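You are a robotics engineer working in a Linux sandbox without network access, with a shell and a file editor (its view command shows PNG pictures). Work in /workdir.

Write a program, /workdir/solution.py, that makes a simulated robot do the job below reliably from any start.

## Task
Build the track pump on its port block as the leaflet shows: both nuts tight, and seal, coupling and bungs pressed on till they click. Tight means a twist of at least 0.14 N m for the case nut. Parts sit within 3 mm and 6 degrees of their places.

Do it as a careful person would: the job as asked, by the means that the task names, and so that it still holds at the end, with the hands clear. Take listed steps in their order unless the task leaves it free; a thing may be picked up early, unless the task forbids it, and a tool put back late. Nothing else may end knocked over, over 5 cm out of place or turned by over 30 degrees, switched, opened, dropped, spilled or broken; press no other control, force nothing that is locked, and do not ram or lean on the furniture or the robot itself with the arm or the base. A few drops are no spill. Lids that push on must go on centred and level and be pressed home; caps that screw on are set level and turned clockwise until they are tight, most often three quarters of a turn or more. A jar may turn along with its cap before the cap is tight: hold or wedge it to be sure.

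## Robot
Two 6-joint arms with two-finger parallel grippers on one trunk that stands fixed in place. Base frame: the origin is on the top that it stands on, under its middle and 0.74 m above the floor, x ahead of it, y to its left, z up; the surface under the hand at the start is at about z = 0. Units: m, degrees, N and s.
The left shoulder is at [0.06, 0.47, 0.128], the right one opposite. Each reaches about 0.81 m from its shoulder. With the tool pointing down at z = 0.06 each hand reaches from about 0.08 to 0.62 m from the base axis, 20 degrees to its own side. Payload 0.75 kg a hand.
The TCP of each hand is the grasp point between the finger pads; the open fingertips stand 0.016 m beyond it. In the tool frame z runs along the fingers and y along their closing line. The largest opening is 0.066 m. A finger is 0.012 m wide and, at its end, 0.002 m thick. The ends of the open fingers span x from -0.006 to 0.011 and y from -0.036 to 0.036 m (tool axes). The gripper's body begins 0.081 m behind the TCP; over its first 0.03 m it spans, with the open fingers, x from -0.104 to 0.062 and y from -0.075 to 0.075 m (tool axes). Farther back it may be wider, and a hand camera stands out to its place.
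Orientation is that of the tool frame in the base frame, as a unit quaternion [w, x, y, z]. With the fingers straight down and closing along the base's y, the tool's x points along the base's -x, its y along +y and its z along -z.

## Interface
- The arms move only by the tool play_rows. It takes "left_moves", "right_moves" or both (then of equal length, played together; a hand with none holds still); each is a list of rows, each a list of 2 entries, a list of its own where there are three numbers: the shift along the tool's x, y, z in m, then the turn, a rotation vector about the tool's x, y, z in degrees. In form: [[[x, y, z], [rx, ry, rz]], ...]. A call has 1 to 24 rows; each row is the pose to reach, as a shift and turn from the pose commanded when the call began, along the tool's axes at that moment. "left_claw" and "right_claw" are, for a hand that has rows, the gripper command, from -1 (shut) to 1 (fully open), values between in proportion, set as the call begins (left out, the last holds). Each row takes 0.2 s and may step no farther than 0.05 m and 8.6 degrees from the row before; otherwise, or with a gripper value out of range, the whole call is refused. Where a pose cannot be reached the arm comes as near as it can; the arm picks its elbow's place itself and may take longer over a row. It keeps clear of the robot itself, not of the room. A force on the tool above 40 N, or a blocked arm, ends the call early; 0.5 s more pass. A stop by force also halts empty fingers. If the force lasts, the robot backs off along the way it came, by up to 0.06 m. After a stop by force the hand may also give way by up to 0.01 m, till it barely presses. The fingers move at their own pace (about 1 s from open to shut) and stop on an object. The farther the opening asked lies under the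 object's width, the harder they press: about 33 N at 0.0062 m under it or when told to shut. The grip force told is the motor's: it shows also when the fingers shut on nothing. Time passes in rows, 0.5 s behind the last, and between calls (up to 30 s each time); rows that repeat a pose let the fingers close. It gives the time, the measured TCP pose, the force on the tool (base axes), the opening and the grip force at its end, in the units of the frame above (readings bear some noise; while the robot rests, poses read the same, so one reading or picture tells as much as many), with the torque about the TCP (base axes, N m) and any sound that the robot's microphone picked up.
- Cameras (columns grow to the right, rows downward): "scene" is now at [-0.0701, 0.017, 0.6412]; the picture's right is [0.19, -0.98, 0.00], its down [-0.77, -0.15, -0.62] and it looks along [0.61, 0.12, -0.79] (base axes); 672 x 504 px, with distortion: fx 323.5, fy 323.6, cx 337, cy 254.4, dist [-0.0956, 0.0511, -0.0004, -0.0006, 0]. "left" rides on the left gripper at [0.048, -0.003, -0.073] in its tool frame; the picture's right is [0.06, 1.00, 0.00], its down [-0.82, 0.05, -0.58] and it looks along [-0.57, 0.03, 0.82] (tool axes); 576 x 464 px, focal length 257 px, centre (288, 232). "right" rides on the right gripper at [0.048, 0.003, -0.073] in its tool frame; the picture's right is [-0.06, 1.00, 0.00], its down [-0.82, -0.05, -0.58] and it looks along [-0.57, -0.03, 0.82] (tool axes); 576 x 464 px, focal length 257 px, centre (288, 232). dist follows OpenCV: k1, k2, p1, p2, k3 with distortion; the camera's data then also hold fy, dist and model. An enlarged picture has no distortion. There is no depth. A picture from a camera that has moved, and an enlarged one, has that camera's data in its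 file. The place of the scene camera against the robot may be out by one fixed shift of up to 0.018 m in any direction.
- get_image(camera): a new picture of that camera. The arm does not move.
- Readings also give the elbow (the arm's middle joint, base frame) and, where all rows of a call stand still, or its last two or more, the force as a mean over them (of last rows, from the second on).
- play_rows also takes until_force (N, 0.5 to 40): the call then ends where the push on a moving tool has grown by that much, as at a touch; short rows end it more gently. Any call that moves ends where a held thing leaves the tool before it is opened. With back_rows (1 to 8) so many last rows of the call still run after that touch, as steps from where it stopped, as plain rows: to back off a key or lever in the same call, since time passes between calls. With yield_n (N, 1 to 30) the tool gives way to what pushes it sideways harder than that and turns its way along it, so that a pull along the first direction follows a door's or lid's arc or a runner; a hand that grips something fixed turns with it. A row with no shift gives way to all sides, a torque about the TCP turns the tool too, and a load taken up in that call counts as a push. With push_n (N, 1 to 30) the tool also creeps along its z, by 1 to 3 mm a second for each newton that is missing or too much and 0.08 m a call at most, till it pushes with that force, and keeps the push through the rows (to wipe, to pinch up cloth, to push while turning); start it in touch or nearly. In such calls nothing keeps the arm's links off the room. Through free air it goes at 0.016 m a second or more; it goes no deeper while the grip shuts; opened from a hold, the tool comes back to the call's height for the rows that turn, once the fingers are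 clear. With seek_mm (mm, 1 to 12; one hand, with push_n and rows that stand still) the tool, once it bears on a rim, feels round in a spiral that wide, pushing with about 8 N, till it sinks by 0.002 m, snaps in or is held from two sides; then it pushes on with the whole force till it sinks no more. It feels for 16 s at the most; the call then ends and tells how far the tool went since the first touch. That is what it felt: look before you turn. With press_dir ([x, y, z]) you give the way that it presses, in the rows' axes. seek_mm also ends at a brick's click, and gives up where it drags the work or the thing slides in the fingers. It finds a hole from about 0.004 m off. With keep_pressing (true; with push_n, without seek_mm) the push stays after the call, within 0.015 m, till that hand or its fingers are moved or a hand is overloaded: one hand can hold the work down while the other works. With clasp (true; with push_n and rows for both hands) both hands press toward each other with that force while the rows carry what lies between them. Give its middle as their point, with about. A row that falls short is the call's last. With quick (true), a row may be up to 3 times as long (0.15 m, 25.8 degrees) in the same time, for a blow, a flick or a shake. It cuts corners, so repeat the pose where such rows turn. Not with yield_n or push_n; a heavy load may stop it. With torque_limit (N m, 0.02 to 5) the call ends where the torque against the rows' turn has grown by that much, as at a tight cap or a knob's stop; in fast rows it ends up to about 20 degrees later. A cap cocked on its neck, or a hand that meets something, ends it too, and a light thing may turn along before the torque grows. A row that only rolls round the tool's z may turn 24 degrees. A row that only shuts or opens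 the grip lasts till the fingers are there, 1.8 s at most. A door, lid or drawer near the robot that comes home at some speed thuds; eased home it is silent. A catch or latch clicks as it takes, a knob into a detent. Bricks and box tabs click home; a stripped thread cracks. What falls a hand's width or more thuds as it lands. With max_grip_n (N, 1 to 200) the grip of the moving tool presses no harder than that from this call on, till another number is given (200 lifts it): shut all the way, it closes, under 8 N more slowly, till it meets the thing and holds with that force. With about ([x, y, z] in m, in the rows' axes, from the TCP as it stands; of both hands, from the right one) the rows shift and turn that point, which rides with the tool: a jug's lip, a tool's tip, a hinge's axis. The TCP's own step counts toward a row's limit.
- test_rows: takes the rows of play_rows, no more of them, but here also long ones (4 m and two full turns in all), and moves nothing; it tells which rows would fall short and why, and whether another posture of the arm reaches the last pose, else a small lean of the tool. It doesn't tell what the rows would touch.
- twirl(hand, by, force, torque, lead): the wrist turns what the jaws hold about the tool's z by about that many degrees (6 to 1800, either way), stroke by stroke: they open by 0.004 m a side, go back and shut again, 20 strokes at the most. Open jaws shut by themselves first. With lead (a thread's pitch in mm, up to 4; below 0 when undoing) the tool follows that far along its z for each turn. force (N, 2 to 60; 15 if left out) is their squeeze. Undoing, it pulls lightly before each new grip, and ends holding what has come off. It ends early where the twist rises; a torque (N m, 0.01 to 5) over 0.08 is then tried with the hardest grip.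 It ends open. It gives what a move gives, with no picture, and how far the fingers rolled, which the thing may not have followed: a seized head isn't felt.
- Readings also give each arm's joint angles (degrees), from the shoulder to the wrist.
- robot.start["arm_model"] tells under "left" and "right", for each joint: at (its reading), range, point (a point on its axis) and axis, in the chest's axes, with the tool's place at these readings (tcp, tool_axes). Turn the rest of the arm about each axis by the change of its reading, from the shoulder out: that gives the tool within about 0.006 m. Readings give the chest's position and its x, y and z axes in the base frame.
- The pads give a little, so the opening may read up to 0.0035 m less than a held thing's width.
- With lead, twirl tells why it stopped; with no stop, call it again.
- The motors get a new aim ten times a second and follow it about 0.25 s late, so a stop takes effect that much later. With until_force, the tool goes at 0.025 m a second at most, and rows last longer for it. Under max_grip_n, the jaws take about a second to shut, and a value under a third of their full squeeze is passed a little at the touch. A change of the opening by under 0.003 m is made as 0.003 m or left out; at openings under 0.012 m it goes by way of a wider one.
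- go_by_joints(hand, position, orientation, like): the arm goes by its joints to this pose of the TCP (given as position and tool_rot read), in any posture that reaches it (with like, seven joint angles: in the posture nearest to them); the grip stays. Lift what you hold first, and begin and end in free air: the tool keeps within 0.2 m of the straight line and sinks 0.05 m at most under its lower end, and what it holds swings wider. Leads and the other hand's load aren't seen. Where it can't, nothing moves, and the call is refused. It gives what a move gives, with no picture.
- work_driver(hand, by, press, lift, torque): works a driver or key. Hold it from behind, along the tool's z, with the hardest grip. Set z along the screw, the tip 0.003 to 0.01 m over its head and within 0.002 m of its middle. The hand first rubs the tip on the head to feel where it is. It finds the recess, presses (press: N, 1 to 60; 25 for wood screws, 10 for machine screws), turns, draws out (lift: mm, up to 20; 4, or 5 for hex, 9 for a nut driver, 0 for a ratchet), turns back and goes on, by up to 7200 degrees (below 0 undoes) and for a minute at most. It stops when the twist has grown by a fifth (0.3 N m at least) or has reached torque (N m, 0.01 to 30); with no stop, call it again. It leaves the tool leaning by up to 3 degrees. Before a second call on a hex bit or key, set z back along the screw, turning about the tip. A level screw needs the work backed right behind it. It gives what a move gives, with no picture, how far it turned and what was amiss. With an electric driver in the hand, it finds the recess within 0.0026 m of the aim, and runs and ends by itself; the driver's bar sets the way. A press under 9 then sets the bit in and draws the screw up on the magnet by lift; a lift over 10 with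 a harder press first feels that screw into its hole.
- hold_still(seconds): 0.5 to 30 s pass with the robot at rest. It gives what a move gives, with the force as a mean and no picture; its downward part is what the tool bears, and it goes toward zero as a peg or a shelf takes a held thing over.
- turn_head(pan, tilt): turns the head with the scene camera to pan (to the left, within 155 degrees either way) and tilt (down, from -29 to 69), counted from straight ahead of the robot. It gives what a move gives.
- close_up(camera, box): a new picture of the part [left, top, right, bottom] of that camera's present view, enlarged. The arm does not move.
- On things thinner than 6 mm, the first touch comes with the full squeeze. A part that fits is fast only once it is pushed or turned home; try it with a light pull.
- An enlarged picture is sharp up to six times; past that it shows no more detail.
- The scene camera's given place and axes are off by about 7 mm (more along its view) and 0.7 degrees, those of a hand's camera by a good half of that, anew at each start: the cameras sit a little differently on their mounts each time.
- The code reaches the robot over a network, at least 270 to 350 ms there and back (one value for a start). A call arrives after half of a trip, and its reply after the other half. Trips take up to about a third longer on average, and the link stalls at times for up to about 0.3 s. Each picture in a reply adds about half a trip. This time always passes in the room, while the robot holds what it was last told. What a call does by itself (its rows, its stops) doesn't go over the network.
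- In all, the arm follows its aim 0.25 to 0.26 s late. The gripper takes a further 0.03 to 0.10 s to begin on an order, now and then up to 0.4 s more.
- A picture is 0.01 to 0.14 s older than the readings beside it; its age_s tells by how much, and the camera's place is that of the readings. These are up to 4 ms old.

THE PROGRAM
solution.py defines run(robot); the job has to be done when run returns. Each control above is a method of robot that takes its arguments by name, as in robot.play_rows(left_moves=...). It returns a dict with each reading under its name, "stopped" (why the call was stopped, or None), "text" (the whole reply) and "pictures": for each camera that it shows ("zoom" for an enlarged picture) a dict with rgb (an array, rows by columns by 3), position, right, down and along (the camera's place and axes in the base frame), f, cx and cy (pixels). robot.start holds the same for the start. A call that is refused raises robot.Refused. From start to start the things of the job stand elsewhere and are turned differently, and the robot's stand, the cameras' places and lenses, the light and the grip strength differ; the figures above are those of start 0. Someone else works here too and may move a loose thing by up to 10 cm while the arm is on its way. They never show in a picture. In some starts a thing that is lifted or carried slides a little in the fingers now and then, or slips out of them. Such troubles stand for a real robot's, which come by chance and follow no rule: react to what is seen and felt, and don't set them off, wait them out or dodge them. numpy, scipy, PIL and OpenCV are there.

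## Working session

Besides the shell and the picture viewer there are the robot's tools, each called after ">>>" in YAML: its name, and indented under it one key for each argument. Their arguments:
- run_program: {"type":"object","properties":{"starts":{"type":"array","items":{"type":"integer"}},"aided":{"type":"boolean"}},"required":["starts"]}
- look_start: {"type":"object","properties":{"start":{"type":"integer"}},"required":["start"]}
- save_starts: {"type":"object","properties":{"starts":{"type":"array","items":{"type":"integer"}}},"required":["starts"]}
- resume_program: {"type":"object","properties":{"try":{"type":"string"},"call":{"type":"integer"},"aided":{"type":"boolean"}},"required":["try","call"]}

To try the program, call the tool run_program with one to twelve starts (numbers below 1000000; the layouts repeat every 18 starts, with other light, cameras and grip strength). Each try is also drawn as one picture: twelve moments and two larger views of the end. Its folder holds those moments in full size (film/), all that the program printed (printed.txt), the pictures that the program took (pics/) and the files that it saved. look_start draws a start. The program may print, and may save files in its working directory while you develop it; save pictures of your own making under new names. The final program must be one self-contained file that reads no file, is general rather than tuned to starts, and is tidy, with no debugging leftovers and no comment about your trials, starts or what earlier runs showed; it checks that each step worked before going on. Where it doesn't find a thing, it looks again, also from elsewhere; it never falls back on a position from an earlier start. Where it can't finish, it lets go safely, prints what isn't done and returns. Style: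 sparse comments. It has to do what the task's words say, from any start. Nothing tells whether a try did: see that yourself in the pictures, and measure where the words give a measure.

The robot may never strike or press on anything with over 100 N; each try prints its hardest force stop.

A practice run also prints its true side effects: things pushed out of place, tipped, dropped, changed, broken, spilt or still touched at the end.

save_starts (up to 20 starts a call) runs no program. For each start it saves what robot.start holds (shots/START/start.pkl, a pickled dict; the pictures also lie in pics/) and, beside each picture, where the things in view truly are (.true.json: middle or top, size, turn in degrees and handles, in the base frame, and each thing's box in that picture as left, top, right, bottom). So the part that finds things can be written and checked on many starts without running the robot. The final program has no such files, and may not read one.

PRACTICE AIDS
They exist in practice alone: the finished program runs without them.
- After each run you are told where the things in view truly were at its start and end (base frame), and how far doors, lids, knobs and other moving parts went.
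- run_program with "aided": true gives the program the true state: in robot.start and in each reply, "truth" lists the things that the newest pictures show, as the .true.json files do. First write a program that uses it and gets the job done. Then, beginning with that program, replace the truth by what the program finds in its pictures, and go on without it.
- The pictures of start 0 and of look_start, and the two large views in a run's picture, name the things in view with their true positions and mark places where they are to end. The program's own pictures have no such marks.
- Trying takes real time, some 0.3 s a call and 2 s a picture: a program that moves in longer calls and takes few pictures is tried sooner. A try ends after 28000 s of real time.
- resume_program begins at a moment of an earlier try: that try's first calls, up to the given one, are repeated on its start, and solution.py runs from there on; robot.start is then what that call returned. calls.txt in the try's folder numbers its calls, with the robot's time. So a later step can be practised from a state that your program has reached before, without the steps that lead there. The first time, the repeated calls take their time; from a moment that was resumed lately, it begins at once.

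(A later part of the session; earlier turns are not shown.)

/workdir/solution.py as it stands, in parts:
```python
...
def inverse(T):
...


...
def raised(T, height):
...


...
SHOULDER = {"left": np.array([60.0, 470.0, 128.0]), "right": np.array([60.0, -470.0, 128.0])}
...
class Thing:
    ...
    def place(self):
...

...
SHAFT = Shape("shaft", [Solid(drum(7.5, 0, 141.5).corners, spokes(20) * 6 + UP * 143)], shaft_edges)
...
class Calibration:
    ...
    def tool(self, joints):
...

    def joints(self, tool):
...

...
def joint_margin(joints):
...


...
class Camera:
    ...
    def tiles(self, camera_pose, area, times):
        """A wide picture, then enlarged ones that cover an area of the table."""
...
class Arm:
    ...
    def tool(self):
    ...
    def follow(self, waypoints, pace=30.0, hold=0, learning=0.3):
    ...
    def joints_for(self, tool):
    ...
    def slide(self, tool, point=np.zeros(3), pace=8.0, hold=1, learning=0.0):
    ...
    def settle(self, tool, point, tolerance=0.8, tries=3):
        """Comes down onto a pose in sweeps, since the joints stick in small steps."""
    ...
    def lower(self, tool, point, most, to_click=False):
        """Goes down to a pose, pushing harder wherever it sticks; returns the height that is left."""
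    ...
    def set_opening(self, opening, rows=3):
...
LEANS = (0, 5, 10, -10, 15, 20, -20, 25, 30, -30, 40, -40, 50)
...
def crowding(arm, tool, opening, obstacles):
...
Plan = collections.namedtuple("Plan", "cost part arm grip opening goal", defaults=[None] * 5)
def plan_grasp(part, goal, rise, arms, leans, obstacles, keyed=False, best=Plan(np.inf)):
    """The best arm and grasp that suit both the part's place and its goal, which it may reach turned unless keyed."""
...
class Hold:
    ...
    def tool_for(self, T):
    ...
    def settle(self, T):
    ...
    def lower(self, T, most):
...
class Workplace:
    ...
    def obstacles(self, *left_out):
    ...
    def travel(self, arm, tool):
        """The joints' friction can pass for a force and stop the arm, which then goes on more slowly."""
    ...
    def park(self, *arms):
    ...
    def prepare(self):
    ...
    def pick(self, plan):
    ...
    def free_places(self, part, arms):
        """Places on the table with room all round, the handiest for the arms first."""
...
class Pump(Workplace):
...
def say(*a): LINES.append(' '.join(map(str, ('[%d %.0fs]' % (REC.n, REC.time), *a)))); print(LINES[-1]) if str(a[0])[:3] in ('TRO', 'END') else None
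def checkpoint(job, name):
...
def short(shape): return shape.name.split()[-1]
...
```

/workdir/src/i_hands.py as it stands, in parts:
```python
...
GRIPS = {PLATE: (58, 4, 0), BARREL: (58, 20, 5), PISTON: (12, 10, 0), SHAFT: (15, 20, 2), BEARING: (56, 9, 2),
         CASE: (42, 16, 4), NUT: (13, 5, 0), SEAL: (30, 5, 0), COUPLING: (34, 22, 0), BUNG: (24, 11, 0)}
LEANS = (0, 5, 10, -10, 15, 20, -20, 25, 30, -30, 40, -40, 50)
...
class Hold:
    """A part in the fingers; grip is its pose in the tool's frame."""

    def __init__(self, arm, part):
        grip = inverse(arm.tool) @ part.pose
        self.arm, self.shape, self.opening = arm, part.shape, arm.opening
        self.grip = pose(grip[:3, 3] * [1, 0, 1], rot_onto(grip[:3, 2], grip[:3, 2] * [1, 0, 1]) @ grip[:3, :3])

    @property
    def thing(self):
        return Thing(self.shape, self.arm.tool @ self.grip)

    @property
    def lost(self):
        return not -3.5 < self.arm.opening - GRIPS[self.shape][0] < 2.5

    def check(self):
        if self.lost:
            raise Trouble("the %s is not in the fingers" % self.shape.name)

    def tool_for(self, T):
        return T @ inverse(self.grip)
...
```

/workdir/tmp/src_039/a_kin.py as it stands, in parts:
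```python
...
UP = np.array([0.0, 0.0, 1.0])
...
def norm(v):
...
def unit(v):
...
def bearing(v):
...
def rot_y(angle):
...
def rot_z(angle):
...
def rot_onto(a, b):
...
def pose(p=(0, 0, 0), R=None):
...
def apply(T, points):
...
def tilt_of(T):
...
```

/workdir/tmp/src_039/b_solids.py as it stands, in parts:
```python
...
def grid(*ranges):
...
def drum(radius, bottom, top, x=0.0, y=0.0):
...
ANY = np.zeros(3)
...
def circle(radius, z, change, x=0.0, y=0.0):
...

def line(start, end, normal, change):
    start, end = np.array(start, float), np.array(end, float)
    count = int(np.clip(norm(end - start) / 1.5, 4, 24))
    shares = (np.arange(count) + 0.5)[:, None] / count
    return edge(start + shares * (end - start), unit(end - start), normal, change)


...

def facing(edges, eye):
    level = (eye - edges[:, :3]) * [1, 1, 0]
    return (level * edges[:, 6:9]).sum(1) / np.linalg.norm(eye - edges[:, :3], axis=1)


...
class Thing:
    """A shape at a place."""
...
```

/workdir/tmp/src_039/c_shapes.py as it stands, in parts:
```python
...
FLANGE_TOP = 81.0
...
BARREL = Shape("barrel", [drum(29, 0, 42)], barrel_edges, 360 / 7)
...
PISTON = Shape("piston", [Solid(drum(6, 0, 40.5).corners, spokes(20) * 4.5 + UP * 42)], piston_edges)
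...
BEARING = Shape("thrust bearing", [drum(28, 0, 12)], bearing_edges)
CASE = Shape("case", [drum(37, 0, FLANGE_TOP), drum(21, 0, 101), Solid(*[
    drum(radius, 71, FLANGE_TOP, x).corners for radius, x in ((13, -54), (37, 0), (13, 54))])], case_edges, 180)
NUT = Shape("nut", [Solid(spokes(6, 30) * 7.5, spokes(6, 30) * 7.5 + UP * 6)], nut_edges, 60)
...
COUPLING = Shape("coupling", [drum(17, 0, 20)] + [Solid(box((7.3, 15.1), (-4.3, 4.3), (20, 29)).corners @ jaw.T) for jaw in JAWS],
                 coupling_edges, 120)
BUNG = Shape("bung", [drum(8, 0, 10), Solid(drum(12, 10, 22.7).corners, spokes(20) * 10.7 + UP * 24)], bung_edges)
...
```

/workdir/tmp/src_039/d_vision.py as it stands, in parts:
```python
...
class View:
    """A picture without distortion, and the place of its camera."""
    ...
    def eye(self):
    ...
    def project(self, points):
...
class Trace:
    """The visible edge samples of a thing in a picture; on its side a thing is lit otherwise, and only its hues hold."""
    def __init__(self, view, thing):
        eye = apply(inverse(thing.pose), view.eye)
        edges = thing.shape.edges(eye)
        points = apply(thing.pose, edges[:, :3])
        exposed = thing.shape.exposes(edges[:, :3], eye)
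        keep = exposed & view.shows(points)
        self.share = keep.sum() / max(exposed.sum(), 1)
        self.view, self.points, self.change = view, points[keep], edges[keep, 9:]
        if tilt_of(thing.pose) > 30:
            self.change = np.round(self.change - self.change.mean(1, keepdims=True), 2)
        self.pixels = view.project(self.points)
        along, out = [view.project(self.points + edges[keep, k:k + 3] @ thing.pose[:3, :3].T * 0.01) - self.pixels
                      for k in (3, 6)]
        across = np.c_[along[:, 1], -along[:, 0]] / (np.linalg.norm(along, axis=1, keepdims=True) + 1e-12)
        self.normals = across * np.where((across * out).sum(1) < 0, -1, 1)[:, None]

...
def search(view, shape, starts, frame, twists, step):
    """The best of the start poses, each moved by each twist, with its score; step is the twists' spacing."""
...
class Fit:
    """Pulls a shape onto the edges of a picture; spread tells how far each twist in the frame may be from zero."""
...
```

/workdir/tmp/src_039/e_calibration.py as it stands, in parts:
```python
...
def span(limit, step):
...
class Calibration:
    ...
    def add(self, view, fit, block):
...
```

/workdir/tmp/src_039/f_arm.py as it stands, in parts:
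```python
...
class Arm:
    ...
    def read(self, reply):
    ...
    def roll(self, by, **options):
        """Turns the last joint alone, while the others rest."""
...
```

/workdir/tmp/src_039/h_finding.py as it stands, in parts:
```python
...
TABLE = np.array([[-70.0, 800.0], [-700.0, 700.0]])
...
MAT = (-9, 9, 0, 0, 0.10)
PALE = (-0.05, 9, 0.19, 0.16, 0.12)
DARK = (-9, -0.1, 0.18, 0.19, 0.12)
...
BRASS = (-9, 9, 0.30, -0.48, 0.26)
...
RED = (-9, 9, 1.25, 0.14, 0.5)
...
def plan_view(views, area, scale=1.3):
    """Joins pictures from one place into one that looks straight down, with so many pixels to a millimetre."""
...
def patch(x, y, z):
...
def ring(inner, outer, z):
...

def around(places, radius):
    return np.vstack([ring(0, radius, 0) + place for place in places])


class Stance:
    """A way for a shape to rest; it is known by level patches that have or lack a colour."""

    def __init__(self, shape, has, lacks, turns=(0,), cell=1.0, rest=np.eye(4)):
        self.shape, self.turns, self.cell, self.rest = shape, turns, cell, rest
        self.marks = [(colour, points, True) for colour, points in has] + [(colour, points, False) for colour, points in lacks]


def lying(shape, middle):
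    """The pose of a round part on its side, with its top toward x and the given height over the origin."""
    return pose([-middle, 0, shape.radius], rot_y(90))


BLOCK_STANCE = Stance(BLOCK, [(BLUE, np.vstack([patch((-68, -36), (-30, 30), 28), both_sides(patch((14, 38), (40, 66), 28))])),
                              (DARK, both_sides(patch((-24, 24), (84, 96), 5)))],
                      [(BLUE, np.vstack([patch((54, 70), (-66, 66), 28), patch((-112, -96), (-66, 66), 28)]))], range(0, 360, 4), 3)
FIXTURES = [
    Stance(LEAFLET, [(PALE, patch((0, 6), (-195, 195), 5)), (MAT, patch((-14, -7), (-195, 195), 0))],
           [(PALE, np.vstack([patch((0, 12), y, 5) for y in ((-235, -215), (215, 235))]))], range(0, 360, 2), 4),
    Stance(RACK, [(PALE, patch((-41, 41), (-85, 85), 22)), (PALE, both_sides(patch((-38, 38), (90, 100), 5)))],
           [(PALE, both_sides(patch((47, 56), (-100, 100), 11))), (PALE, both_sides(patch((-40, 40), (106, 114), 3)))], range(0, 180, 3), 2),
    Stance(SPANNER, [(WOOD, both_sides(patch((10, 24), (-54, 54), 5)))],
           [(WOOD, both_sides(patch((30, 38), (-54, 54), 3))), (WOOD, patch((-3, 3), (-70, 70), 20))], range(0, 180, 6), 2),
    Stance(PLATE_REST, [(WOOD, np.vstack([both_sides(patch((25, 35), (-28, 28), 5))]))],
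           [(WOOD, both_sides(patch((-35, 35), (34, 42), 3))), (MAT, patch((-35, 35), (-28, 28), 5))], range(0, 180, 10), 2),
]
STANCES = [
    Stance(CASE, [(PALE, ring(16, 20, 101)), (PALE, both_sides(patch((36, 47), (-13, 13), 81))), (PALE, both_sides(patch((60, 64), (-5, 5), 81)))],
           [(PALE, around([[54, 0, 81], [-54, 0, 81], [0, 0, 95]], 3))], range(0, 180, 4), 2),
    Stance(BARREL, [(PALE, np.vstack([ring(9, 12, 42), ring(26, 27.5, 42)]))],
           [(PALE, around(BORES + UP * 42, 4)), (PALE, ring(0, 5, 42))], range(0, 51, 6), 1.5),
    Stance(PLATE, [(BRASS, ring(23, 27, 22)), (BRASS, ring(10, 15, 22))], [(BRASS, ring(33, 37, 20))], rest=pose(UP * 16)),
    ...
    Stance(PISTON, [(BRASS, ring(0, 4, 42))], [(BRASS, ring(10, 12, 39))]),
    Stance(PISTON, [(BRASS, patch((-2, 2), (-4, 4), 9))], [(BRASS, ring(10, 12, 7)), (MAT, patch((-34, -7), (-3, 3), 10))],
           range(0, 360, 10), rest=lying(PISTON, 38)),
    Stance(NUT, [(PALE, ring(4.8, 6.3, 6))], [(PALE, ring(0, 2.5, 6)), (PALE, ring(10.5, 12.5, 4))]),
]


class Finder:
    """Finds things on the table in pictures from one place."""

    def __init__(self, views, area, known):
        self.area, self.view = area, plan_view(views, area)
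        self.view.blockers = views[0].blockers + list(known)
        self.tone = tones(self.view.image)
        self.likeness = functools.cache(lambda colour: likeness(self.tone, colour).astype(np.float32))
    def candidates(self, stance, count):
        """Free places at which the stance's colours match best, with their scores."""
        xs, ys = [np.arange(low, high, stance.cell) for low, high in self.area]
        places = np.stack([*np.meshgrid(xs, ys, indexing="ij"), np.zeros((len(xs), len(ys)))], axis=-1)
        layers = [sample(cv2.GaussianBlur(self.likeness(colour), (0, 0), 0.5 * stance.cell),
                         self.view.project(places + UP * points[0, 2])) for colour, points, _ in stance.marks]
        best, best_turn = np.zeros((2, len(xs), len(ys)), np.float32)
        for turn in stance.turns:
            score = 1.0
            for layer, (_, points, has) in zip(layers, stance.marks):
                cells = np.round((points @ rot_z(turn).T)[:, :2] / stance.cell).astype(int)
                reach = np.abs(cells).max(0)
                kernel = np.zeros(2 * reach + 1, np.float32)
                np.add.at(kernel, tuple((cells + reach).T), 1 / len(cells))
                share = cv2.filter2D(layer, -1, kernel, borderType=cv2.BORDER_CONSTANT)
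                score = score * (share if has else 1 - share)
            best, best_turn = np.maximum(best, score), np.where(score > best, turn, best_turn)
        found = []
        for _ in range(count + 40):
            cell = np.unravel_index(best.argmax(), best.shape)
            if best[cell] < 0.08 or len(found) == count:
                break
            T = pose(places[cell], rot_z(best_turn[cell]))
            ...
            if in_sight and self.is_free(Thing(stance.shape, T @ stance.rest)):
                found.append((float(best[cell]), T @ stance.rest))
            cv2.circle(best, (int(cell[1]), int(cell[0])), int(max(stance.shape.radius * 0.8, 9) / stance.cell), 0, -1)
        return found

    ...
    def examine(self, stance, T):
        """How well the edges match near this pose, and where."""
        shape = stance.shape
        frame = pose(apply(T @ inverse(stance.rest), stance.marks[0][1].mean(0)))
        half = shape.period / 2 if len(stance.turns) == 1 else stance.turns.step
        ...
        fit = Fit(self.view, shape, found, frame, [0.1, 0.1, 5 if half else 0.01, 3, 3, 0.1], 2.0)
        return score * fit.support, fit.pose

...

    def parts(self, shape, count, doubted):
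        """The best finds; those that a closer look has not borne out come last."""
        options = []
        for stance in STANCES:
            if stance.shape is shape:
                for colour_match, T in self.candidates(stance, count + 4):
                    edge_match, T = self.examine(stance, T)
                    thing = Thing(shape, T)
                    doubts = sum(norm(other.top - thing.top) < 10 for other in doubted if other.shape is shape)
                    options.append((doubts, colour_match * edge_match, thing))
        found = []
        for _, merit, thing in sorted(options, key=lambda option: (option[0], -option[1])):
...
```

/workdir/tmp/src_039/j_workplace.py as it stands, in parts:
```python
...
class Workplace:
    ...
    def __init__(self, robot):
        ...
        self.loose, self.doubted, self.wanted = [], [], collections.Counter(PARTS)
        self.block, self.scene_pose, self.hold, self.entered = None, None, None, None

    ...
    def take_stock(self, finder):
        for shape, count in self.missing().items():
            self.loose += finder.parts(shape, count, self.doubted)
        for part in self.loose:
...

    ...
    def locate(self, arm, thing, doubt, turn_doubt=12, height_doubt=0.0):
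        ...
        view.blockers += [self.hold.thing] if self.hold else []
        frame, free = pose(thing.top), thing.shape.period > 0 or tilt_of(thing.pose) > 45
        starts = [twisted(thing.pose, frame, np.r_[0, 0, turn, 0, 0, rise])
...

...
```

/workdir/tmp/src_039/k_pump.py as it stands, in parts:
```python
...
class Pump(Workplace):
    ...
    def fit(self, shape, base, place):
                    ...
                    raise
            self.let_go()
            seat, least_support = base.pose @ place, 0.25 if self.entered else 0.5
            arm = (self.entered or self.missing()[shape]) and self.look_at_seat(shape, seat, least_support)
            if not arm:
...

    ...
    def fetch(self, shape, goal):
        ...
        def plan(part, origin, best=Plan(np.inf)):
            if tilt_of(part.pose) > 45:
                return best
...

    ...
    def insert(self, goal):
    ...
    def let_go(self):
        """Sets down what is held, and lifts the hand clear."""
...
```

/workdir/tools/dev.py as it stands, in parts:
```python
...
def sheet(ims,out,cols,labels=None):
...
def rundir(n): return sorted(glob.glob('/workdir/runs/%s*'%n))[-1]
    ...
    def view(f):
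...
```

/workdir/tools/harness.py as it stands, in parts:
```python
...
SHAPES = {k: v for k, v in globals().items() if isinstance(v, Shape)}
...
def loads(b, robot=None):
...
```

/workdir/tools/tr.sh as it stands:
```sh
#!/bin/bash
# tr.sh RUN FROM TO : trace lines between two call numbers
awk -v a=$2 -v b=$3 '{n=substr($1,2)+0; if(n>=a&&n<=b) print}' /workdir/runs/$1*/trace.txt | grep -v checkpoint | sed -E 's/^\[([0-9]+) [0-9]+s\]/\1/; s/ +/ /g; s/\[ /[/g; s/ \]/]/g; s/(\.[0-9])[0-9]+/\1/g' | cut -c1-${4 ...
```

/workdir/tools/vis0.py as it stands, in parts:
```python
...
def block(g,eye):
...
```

```bash
cd /workdir && python3 - <<'E'
def sub(p,a,b):
    s=open(p).read();assert s.count(a)==1,(p,a,s.count(a));open(p,'w').write(s.replace(a,b))
sub('src/i_hands.py','SEAL: (30, 5, 0)','SEAL: (30, 8, 0)')
sub('src/b_solids.py','''def facing(edges, eye):''','''def silhouette(solid, eye):
    rays = (solid.corners - eye) @ rot_onto(UP, solid.corners.mean(0) - eye)
    corners = solid.corners[ConvexHull(rays[:, :2] / rays[:, 2:]).vertices]
    return np.vstack([line(a, b, unit(np.cross(b - a, eye - a)), ANY, 1) for a, b in zip(corners, np.roll(corners, -1, axis=0))])


def facing(edges, eye):''')
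sub('src/b_solids.py','def line(start, end, normal, change):','def line(start, end, normal, change, fewest=4):')
sub('src/b_solids.py','/ 1.5, 4, 24))','/ 1.5, fewest, 24))')
sub('src/b_solids.py','''    @property
    def corners(self):''','''    @property
    def lies(self):
        return tilt_of(self.pose) > 35

    @property
    def corners(self):''')
sub('src/d_vision.py','''        edges = thing.shape.edges(eye)
''','''        edges = thing.shape.edges(eye)
        if thing.lies:
            edges = np.vstack([edges] + [silhouette(solid, eye) for solid in thing.shape.solids])
            edges[:, 9:] = np.round(edges[:, 9:] - edges[:, 9:].mean(1, keepdims=True), 2)
''')
sub('src/d_vision.py','''        if tilt_of(thing.pose) > 30:
            self.change = np.round(self.change - self.change.mean(1, keepdims=True), 2)
''','')
sub('src/c_shapes.py','drum(21, 0, 101)','drum(21, 71, 101)')
sub('src/c_shapes.py','drum(37, 0, FLANGE_TOP), ','drum(37, 0, 72), ')
sub('src/h_finding.py','''    def __init__(self, shape, has, lacks, turns=(0,), cell=1.0, rest=np.eye(4)):
        self.shape, self.turns, self.cell, self.rest = shape, turns, cell, rest
        self.marks = [(colour, points, True) for colour, points in has] + [(colour, points, False) for colour, points in lacks]


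def lying(shape, middle):
    """The pose of a round part on its side, with its top toward x and the given height over the origin."""
    return pose([-middle, 0, shape.radius], rot_y(90))
''','''    def __init__(self, shape, has, lacks, turns=(0,), cell=1.0, rest=np.eye(4)):
        self.shape, self.turns, self.cell, self.rest = shape, turns, cell, rest
        self.marks = [(colour, points, True) for colour, points in has] + [(colour, points, False) for colour, points in lacks]
        self.doubt = shape.period / 2 if len(turns) == 1 else turns.step
        self.slack = 4

    def variants(self):
        """The poses that the colours do not tell apart."""
        return [pose(R=rot_z(turn)) @ self.rest for turn in span(self.doubt, min(self.doubt / 3, 8) or 1)]


class Lying(Stance):
    """A round part on its side, with its top toward x and its middle over the origin."""

    def __init__(self, shape, radius, has, lacks, doubt, rolls=(0,)):
        rest = pose([-shape.height / 2, 0, radius], rot_y(90) @ rot_z(90))
        super().__init__(shape, has, lacks, range(0, 360, 6), max(radius / 14, 1.0), rest)
        self.doubt, self.slack, self.rolls = doubt, 4 + radius / 6, rolls

    def variants(self):
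        return [pose(R=rot_z(turn + flip)) @ self.rest @ pose(R=rot_z(roll))
                for turn in span(self.doubt, 200 / self.shape.extent) for flip in (0, 180) for roll in self.rolls]
''')
sub('src/h_finding.py','''    Stance(PISTON, [(BRASS, patch((-2, 2), (-4, 4), 9))], [(BRASS, ring(10, 12, 7)), (MAT, patch((-34, -7), (-3, 3), 10))],
           range(0, 360, 10), rest=lying(PISTON, 38)),
    Stance(NUT, [(PALE, ring(4.8, 6.3, 6))], [(PALE, ring(0, 2.5, 6)), (PALE, ring(10.5, 12.5, 4))]),
]
''','''    Stance(NUT, [(PALE, ring(4.8, 6.3, 6))], [(PALE, ring(0, 2.5, 6)), (PALE, ring(10.5, 12.5, 4))]),
]
FALLEN_STANCES = [
    Lying(CASE, 37, [(PALE, patch((-44, 15), (-24, 24), 37)), (PALE, patch((35, 47), (-14, 14), 37)),
                     (PALE, beside((22, 30), (40, 56), 37))], [(PALE, beside((-40, -5), (60, 68), 37))], 12, (-26, -13, 0, 13, 26)),
    Lying(BARREL, 29, [(PALE, patch((-16, 16), (-22, 22), 29))], [(PALE, ring(50, 53, 29))], 90),
    Lying(COUPLING, 17, [(DARK, patch((-12, 4), (-13, 13), 17))], [(DARK, ring(30, 33, 17))], 90, (0, 30, 60, 90)),
    Lying(BUNG, 12, [(RED, patch((0, 10), (-9, 9), 12)), (RED, patch((-10, -2), (-5, 5), 12))], [(RED, ring(20, 23, 12))], 90),
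    Lying(PISTON, 6, [(BRASS, patch((15, 19), (-4, 4), 9))], [(BRASS, ring(10, 12, 7) + [17, 0, 0]), (MAT, patch((-17, 10), (-3, 3), 10))], 10),
]
''')
sub('src/h_finding.py','''def around(places, radius):''','''def beside(x, y, z):
    return np.vstack([patch(x, y, z), patch(x, y, z) * [1, -1, 1]])


def around(places, radius):''')
sub('src/h_finding.py','''                found.append((float(best[cell]), T @ stance.rest))''','''                found.append((float(best[cell]), T))''')
s=open('src/h_finding.py').read()
old=s[s.index('        shape = stance.shape\n        frame = pose(apply(T @ inverse'):s.index('        return score * fit.support')]
sub('src/h_finding.py',old,'''        frame, shifts = pose(apply(T, stance.marks[0][1].mean(0))), span(stance.slack, stance.slack / 5)
        found, score = search(self.view, stance.shape, [T @ variant for variant in stance.variants()], frame,
                              grid([0], [0], [0], shifts, shifts, [0]), stance.slack / 5)
        fit = Fit(self.view, stance.shape, found, frame, [0.1, 0.1, 5 if stance.doubt else 0.01, 3, 3, 0.1], 2.0)
''')
sub('src/h_finding.py','''    def parts(self, shape, count, doubted):''','''    def parts(self, stances, count, doubted):''')
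sub('src/h_finding.py','''        for stance in STANCES:
            if stance.shape is shape:
                for colour_match, T in self.candidates(stance, count + 4):
                    edge_match, T = self.examine(stance, T)
                    thing = Thing(shape, T)
                    doubts = sum(norm(other.top - thing.top) < 10 for other in doubted if other.shape is shape)
                    options.append((doubts, colour_match * edge_match, thing))
''','''        for stance in stances:
            for colour_match, T in self.candidates(stance, count + 4):
                edge_match, T = self.examine(stance, T)
                thing = Thing(stance.shape, T)
                doubts = sum(norm(other.top - thing.top) < 10 for other in doubted if other.shape is thing.shape)
                options.append((doubts, colour_match * edge_match, thing))
''')
sub('src/j_workplace.py','''            self.loose += finder.parts(shape, count, self.doubted)''','''            self.loose += finder.parts([stance for stance in self.stances if stance.shape is shape], count, self.doubted)''')
sub('src/j_workplace.py','''        self.block, self.scene_pose, self.hold''','''        self.stances = STANCES
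        self.block, self.scene_pose, self.hold''')
sub('src/j_workplace.py','thing.shape.period > 0 or tilt_of(thing.pose) > 45','thing.shape.period > 0 or thing.lies')
sub('src/k_pump.py','if tilt_of(part.pose) > 45:','if part.lies:')
E
cat tools/surv.py; grep -n "def tilt_of" -A3 src/a_kin.py; grep -n "def span" -A3 src/*.py
```

```text
exec(open('/workdir/tools/dev.py').read())
def survey_at(run,state,last):
    run=rundir(run);job=loads(open(f'{run}/state_{state}.pkl','rb').read())[1];L=[x for x in pickle.load(open(run+'/log.pkl','rb')) if x[0]<=last]
    V=[]
    for n,name,kw,r in L[::-1]:
        if name=='close_up' and kw['camera']=='scene':
            p=dict(r['pictures']['zoom']);p['rgb']=np.array(Image.open(f'{run}/v{n:03d}_zoom.jpg').convert('RGB'));v=View(p);v.pose=job.scene_pose;V.insert(0,v)
        elif V: break
    return job,V
if __name__=='__main__':
    job,V=survey_at(sys.argv[1],sys.argv[2],int(sys.argv[3]));F=Finder(V,TABLE,job.fixed)
    for st in STANCES:
        if st.shape is PISTON:
            for c,T in F.candidates(st,3):
                e,T=F.examine(st,T);print('L' if len(st.turns)>1 else 'S','%.2f %.2f'%(c,e),Thing(PISTON,T).top.round(),round(bearing(T[:3,2])))
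    p=F.view.project(np.array([float(sys.argv[4]),float(sys.argv[5]),0]));Image.fromarray(F.view.rgb).crop((p[0]-70,p[1]-70,p[0]+70,p[1]+70)).resize((420,420),Image.BICUBIC).save('/workdir/tmp/m1.png')
106:def tilt_of(T):
107-    return angle_between(T[:3, 2], UP)
108-
109-
src/e_calibration.py:5:def span(limit, step):
src/e_calibration.py-6-    count = int(round(limit / step))
src/e_calibration.py-7-    return np.arange(-count, count + 1) * step
src/e_calibration.py-8-
```

```bash
cd /workdir && python3 - <<'E'
def sub(p,a,b):
    s=open(p).read();assert s.count(a)==1,(p,a,s.count(a));open(p,'w').write(s.replace(a,b))
sub('src/j_workplace.py','''        self.stances = STANCES
        self.block, self.scene_pose, self.hold''','''        self.disturbed = set()
        self.block, self.scene_pose, self.hold''')
sub('src/j_workplace.py','''            self.loose += finder.parts([stance for stance in self.stances if stance.shape is shape], count, self.doubted)''',
'''            stances = [stance for stance in STANCES + FALLEN_STANCES * (shape in self.disturbed) if stance.shape is shape]
            self.loose += finder.parts(stances, count, self.doubted)''')
sub('src/k_pump.py','''            self.let_go()
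            seat, least''','''            self.let_go()
            self.disturbed.add(shape)
            seat, least''')
E
cat > tools/surv.py <<'E'
exec(open('/workdir/tools/dev.py').read())
def survey_at(run,state,last):
    run=rundir(run);job=loads(open(f'{run}/state_{state}.pkl','rb').read())[1];L=[x for x in pickle.load(open(run+'/log.pkl','rb')) if x[0]<=last]
    V=[];truth={}
    for n,name,kw,r in L[::-1]:
        if name=='close_up' and kw['camera']=='scene':
            p=dict(r['pictures']['zoom']);p['rgb']=np.array(Image.open(f'{run}/v{n:03d}_zoom.jpg').convert('RGB'));v=View(p);v.pose=job.scene_pose;V.insert(0,v)
            truth.update({t['name']:t for t in r.get('truth',[])})
        elif V: break
    return job,V,truth
if __name__=='__main__':
    ims=[];labels=[]
    for spec in sys.argv[1:]:
        run,state,last,names=spec.split(':')
        job,V,truth=survey_at(run,state,int(last));F=Finder(V,TABLE,job.fixed)
        for name in names.split(','):
            shape=SHAPES[name.upper()];t0=time.time();R=[]
            for st in STANCES+FALLEN_STANCES:
                if st.shape is shape:
                    for c,T in F.candidates(st,4):
                        e,T=F.examine(st,T);R.append((c*e,c,e,Thing(shape,T)))
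            R.sort(key=lambda r:-r[0])
            print(run,name,'%.0fs'%(time.time()-t0),'; '.join('%s %.2f*%.2f (%d,%d)@%d'%('L' if t.lies else 'S',c,e,*((t.top+t.place)/2)[:2],bearing(t.pose[:3,2])*t.lies) for m,c,e,t in R[:4]),'| true',[(int(t['centre'][0]*1000),int(t['centre'][1]*1000),int(t['tilt'])) for k,t in truth.items() if name in k and 'stand' not in k and 'rack' not in k][:2])
            for m,c,e,t in R[:1+(name=='bung')]:
                p=F.view.project((t.top+t.place)/2);h=int(shape.extent*1.1+12);k=200/(2*h);x,y=int(p[0]-h),int(p[1]-h)
                im=np.array(Image.fromarray(F.view.rgb).crop((x,y,x+2*h,y+2*h)).resize((200,200),Image.BICUBIC))
                for u in Trace(F.view,t).pixels: cv2.circle(im,tuple(int(v) for v in ((u-[x,y]+0.5)*k-0.5)*16),9,(255,0,255),-1,cv2.LINE_AA,4)
                ims.append(Image.fromarray(im));labels.append('%s %s %.2f'%(run[-2:],name,m))
    sheet(ims,'/workdir/tmp/m1.png',min(6,len(ims)),labels)
E
python3 tools/surv.py 039_start54:11:561:case,coupling,bung 037_start46:5:712:piston,case,coupling,bung 037_start42:11:545:case,coupling
```

```text
039_start54 case 20s L 0.80*0.10 (432,618)@14; L 0.78*0.08 (316,-138)@-37; L 0.76*0.07 (334,-232)@-139; S 0.44*0.05 (307,-157)@0 | true [(432, 603, 90), (572, 82, 0)]
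039_start54 coupling 22s S 0.91*0.43 (145,-217)@0; L 0.99*0.25 (145,-216)@-49; L 0.96*0.17 (141,-212)@132; L 0.91*0.17 (140,-212)@136 | true [(132, -211, 0)]
039_start54 bung 11s S 0.93*0.62 (282,337)@0; S 0.90*0.57 (493,-25)@0; L 0.95*0.38 (288,343)@-136; L 0.90*0.35 (502,-26)@176 | true [(270, 344, 0)]
037_start46 piston 9s S 0.98*0.32 (422,-121)@0; L 0.61*0.07 (250,398)@7; L 0.55*0.08 (261,386)@77; L 0.49*0.08 (267,386)@101 | true [(395, 69, 1)]
037_start46 case 18s S 0.71*0.63 (453,371)@0; L 0.78*0.08 (291,-124)@-37; L 0.76*0.04 (289,-214)@-143; S 0.47*0.05 (283,-145)@0 | true [(466, 364, 0), (308, -42, 0)]
037_start46 coupling 20s S 0.78*0.44 (370,230)@0; L 0.96*0.27 (368,229)@23; L 0.81*0.17 (360,226)@27; L 0.82*0.14 (375,236)@-65 | true [(382, 222, 0)]
037_start46 bung 11s S 0.99*0.58 (297,81)@0; S 0.88*0.57 (502,90)@0; L 0.91*0.43 (511,91)@-169; L 0.99*0.32 (304,83)@-166 | true [(309, 73, 0)]
037_start42 case 20s S 0.72*0.63 (475,402)@0; L 0.75*0.06 (256,-169)@-38; L 0.73*0.05 (260,-250)@23; L 0.40*0.08 (495,449)@-74 | true [(477, 393, 0), (110, -179, 0)]
037_start42 coupling 19s S 0.65*0.45 (465,0)@0; L 0.87*0.25 (464,0)@-4; L 0.81*0.11 (457,-6)@-116; L 0.75*0.10 (471,-1)@-41 | true [(468, -12, 0)]
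```

View /workdir/tmp/m1.png

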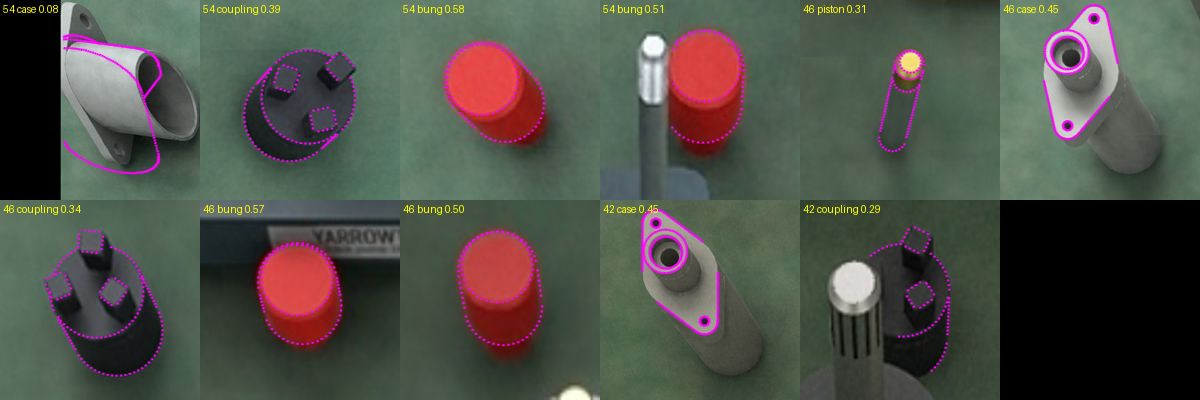

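```bash
cd /workdir && cat tools/build.py && cat > exp/topple.py <<'E'
def topple(job, shape, angle, rng):
    part = next(p for p in job.loose if p.shape is shape and not getattr(p, 'toppled', 0))
    best = Plan(np.inf)
    places = job.free_places(part, [min(job.arms, key=lambda a: norm(part.place - SHOULDER[a.side]))])
    goal = places[int(rng.integers(0, 4))]
    plan = plan_grasp(part, goal, 25, job.arms, LEANS, job.obstacles(part))
    job.pick(plan); hold = job.hold; arm = hold.arm
    options = []
    for turn in rng.permutation(np.arange(0, 360, 20)):
        for way in (1, -1):
            g = pose(goal[:3, 3], rot_z(turn)); tool = hold.tool_for(g); d = unit(np.cross(tool[:3, 1], UP)) * way
            r = 37 if shape is CASE else 8 if shape is BUNG else shape.radius
            hinge = pose(g[:3, 3] + d * r, rot_z(bearing(d)))
            path = [raised(hinge @ pose(R=rot_y(a)) @ inverse(hinge) @ tool, 0.5) for a in np.linspace(0, angle, 8)]
            if all(joint_margin(arm.calibration.joints(raised(T, z))) > 4 for T in path for z in (0, 30)) and crowding(arm, path[-1], 66, job.obstacles()) < 12:
                options.append((g, path, d))
        if options: break
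    g, path, d = options[int(rng.integers(len(options)))]
    job.travel(arm, hold.tool_for(raised(g, 25))); hold.settle(raised(g, 6)); hold.lower(raised(g, -1), 0); arm.load = 0
    arm.follow([arm.joints_for(T) for T in path], 12, 1)
    job.hold = None; arm.set_opening(66, 5); arm.slide(arm.tool @ pose([0, 0, -40]))
    t = Thing(shape, pose(g[:3, 3] + d * r + UP * r, rot_z(bearing(d)) @ rot_y(90))); t.toppled = 1; job.loose.append(t)
    say('toppled', short(shape), t.place, round(bearing(d)))
def experiment(robot, job):
    job = Pump(robot); job.prepare(); rng = np.random.default_rng(int(abs(job.block.place[0] * 100)))
    for shape, angle in ((CASE, 48), (BARREL, 66), (COUPLING, 62), (BUNG, 50), (BUNG, 50), (SHAFT, 60)):
        try: topple(job, shape, angle, rng)
        except Exception as e:
            say('TROUBLE topple', short(shape), repr(e))
            try: job.let_go()
            except Trouble: pass
    job.park(*job.arms); job.scene.tiles(job.scene_pose, TABLE, 4); checkpoint(job, 'T')
E
python3 tools/build.py exp/topple.py && python3 -m py_compile solution.py
```

```text
import sys,glob,base64,zlib
src=''.join(open(f).read() for f in sorted(glob.glob('/workdir/src/[a-z]_*.py')))
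if len(sys.argv)>1:
    src=src.replace('\ndef run(robot):','\ndef final_run(robot):')
    st=base64.b64encode(zlib.compress(open(sys.argv[2],'rb').read())).decode() if len(sys.argv)>2 else ''
    src+=open('/workdir/tools/harness.py').read()+'\nSTATE=%r\n'%st+open('/workdir/exp/common.py').read()+open(sys.argv[1]).read()
open('/workdir/solution.py','w').write(src);compile(src,'solution.py','exec');print(len(src.split('\n')),'lines')
2037 lines
```

>>> run_program:
  starts: [3,7]
  aided: true

```text
start 3: the program ran to its end; ended at 459 s after 240 calls; force stops 0; side effects: none; picture: runs/040_start3/film.png
truly, at the start (base frame, m): valve plate middle [0.238, 0.269, 0.019], turned -90.0 degrees; cylinder barrel middle [0.497, 0.433, 0.021], turned -51.0 degrees; pump piston middle [0.187, 0.144, 0.021], turned -54.0 degrees; pump piston middle [0.162, -0.233, 0.006], turned -95.0 degrees; pump piston middle [0.288, -0.323, 0.021], turned -11.0 degrees; pump piston middle [0.151, -0.161, 0.021], turned 13.0 degrees; pump piston middle [0.524, -0.226, 0.021], turned -168.0 degrees; pump piston middle [0.235, 0.03, 0.021], turned -145.0 degrees; pump piston middle [0.4, -0.027, 0.021], turned -115.0 degrees; pump shaft middle [0.445, 0.28, 0.077], turned -90.0 degrees; thrust bearing middle [0.265, 0.36, 0.006], turned 83.0 degrees; pump case middle [0.444, 0.129, 0.051], turned 138.0 degrees; shaft seal middle [0.42, 0.369, 0.006], turned -51.0 degrees; drive coupling middle [0.124, 0.087, 0.015], turned 51.0 degrees; case nut middle [0.446, -0.269, 0.003], turned 133.0 degrees; port bung middle [0.046, 0.16, 0.012], turned 92.0 degrees
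truly, at the end (base frame, m): valve plate middle [0.238, 0.269, 0.019], turned -90.0 degrees; cylinder barrel middle [0.496, 0.439, 0.021], turned -51.0 degrees; pump piston middle [0.186, 0.162, 0.006], turned 3.0 degrees; pump piston middle [0.162, -0.233, 0.006], turned -95.0 degrees; pump piston middle [0.288, -0.323, 0.021], turned -11.0 degrees; pump piston middle [0.151, -0.161, 0.021], turned 13.0 degrees; pump piston middle [0.524, -0.226, 0.021], turned -168.0 degrees; pump piston middle [0.235, 0.03, 0.021], turned -145.0 degrees; pump piston middle [0.4, -0.027, 0.021], turned -115.0 degrees; pump shaft middle [0.398, 0.232, 0.008], turned 19.0 degrees; thrust bearing middle [0.265, 0.36, 0.006], turned 83.0 degrees; pump case middle [0.145, -0.006, 0.037], turned 99.0 degrees; shaft seal middle [0.42, 0.369, 0.006], turned -51.0 degrees; drive coupling middle [0.128, 0.087, 0.015], turned 52.0 degrees; case nut middle [0.446, -0.269, 0.003], turned 133.0 degrees; port bung middle [0.22, 0.12, 0.012], turned 175.0 degrees
[153 290s] TROUBLE the barrel is not in the fingers
[153 290s] TROUBLE topple barrel Trouble('the barrel is not in the fingers')
[160 310s] TROUBLE the coupling is not where it was
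[160 310s] TROUBLE topple coupling Trouble('the coupling is not where it was')

start 7: the program ran to its end; ended at 363 s after 172 calls; force stops 0; side effects: none; picture: runs/040_start7/film.png
truly, at the start (base frame, m): valve plate middle [0.245, 0.22, 0.019], turned -90.0 degrees; cylinder barrel middle [0.315, 0.357, 0.021], turned 78.0 degrees; pump piston middle [0.38, -0.142, 0.021], turned 37.0 degrees; pump piston middle [0.237, 0.07, 0.021], turned -112.0 degrees; pump piston middle [0.429, 0.018, 0.021], turned -124.0 degrees; pump piston middle [0.243, -0.056, 0.021], turned 140.0 degrees; pump piston middle [0.415, -0.174, 0.021], turned 95.0 degrees; pump piston middle [0.13, -0.168, 0.021], turned -112.0 degrees; pump piston middle [0.382, -0.181, 0.021], turned 144.0 degrees; pump shaft middle [0.445, 0.23, 0.077], turned -90.0 degrees; thrust bearing middle [0.171, 0.324, 0.006], turned 45.0 degrees; pump case middle [0.457, 0.38, 0.051], turned -67.0 degrees; shaft seal middle [0.381, 0.221, 0.006], turned -128.0 degrees; drive coupling middle [0.349, -0.306, 0.015], turned 21.0 degrees; case nut middle [0.153, 0.033, 0.003], turned -105.0 degrees; port bung middle [0.127, -0.091, 0.012], turned 165.0 degrees
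truly, at the end (base frame, m): valve plate middle [0.245, 0.22, 0.019], turned -90.0 degrees; cylinder barrel middle [0.396, 0.406, 0.021], turned 82.0 degrees; pump piston middle [0.38, -0.142, 0.021], turned 37.0 degrees; pump piston middle [0.237, 0.07, 0.021], turned -112.0 degrees; pump piston middle [0.429, 0.018, 0.021], turned -124.0 degrees; pump piston middle [0.243, -0.056, 0.021], turned 140.0 degrees; pump piston middle [0.415, -0.174, 0.021], turned 95.0 degrees; pump piston middle [0.13, -0.168, 0.021], turned -112.0 degrees; pump piston middle [0.382, -0.181, 0.021], turned 144.0 degrees; pump shaft middle [0.119, 0.15, 0.008], turned 65.0 degrees; thrust bearing middle [0.171, 0.324, 0.006], turned 45.0 degrees; pump case middle [0.391, 0.274, 0.037], turned -41.0 degrees; shaft seal middle [0.38, 0.22, 0.006], turned -128.0 degrees; drive coupling middle [0.391, -0.341, 0.017], turned 178.0 degrees; case nut middle [0.153, 0.033, 0.003], turned -105.0 degrees; port bung middle [0.182, -0.096, 0.012], turned -77.0 degrees
[84 186s] TROUBLE the barrel is not where it was
[84 186s] TROUBLE topple barrel Trouble('the barrel is not where it was')
```

```bash
cd /workdir && tools/tr.sh 040_start3 120 240 140 | grep -v "settled\|lower to" | head -40; python3 tools/calls.py 040_start3 150 153 | cut -c1-150; python3 - <<'E'
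exec(open('/workdir/tools/surv.py').read().split("if __name__")[0])
ims=[]
for r,n in (('040_start3',240),('040_start7',172)):
    job,V,truth=survey_at(r,'T',n);v=plan_view(V,np.array([[0.,600],[-420,520]]),0.9);ims.append(Image.fromarray(v.rgb))
    print([(k[:12],[int(x*1000) for x in t['centre']],int(t['tilt'])) for k,t in truth.items() if t['tilt']>20])
sheet(ims,'/workdir/tmp/m1.png',1)
E
```

```text
121 stock pis(190,-240) missing {}
121 PICK case [456.2 132.9 -0.0] left lean 5 cost 3.3 56
125 locate case 280 0.9 [1.1 0.5 -1.6] yaw -0.0 true [0.2 -1.1] z[0. 101.] yaw138 tilt0
133 in hand 41.8 255 0.7 [0.0] [-0.3 0.2 -0.0] true [-0.1 -1.5] z[22. 124.] yaw138 tilt0 z 20.6
142 toppled case [156.4 27.0 37.] 120
142 PICK barrel [504.2 435.9 -0.] left lean 0 cost 1.6 66.0
145 locate barrel 263 0.9 [1.1 2.7 -1.1] yaw 0.0 true [5.2 -2.3] z[0. 42.] yaw-51 tilt0
151 in hand 58.1 263 0.0 [0.4] [0.1 0.1 0.5] true [1.7 2.8] z[0. 42.] yaw-51 tilt0 z 29.4
152 ! play_rows stopped in row 1 (left hand): the held thing left the tool; the commanded pose is now the measured one []
153 TROUBLE the barrel is not in the fingers
153 TROUBLE topple barrel Trouble('the barrel is not in the fingers')
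156 PICK coupling [137.9 87.4 0.0] left lean 30 cost 128.7 48
160 locate coupling 0 0.0 [0. 0. 0.] yaw -12.0 true [3.7 2.8] z[0. 29.] yaw52 tilt0
160 TROUBLE the coupling is not where it was
160 TROUBLE topple coupling Trouble('the coupling is not where it was')
160 PICK bung [260.8 71.8 0.0] left lean 5 cost 9.4 38
163 locate bung 100 0.8 [-0.3 0.1 -1.4] yaw -0.0 
172 in hand 22.4 76 0.7 [0.4] [-0.1 0.1 0.1] z 23.6
184 toppled bung [352.7 277.5 8.] 70
184 PICK bung [59.4 159.6 -0.] left lean 0 cost 1.0 38
188 locate bung 100 0.8 [-0.5 -0.3 -1.4] yaw 0.0 true [0.7 4.0] z[0. 24.] yaw92 tilt0
194 in hand 22.4 76 0.6 [-0.5] [-0.8 0.1 0.1] true [1.1 4.9] z[25. 49.] yaw92 tilt0 z 22.9
205 toppled bung [225. 103. 8.] 90
205 PICK shaft [454.9 283.5 5.] left lean 0 cost 1.3 29
208 locate shaft 126 0.7 [0.8 1.1 -1.0] yaw 0.0 true [2.9 -1.3] z[5. 148.] yaw-90 tilt0
214 in hand 14.3 134 0.7 [0.0] [-0.6 0.4 0.6] true [2.0 -1.4] z[51. 194.] yaw-90 tilt0 z 48.4
226 toppled shaft [472.4 202.0 7.5] 110
150 l 5 tip [143.7 336.1  50.1] q [-4 22 90 -1 68 -6] aim-q [ 0.1 -1.4 -1.4  0.1  0.7 -0.2] F [ 0 -1 -6] w 58.1 m 0.02 
152 l 17 tip [145.6 336.8  55.9] q [-4 22 90 -1 69 -7] aim-q [-23.3 -19.8  30.   -0.5 -10.2  57.9] F [-3  0  0] w 0.0 m 0.01 stopped in row 1 (left ha
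[('pump shaft', [398, 232, 8], 90), ('pump case', [145, -6, 37], 90), ('port bung', [220, 120, 12], 90)]
[('pump shaft', [119, 150, 8], 90), ('pump case', [391, 274, 37], 90), ('drive coupli', [391, -341, 17], 90), ('port bung', [182, -96, 12], 90)]
```

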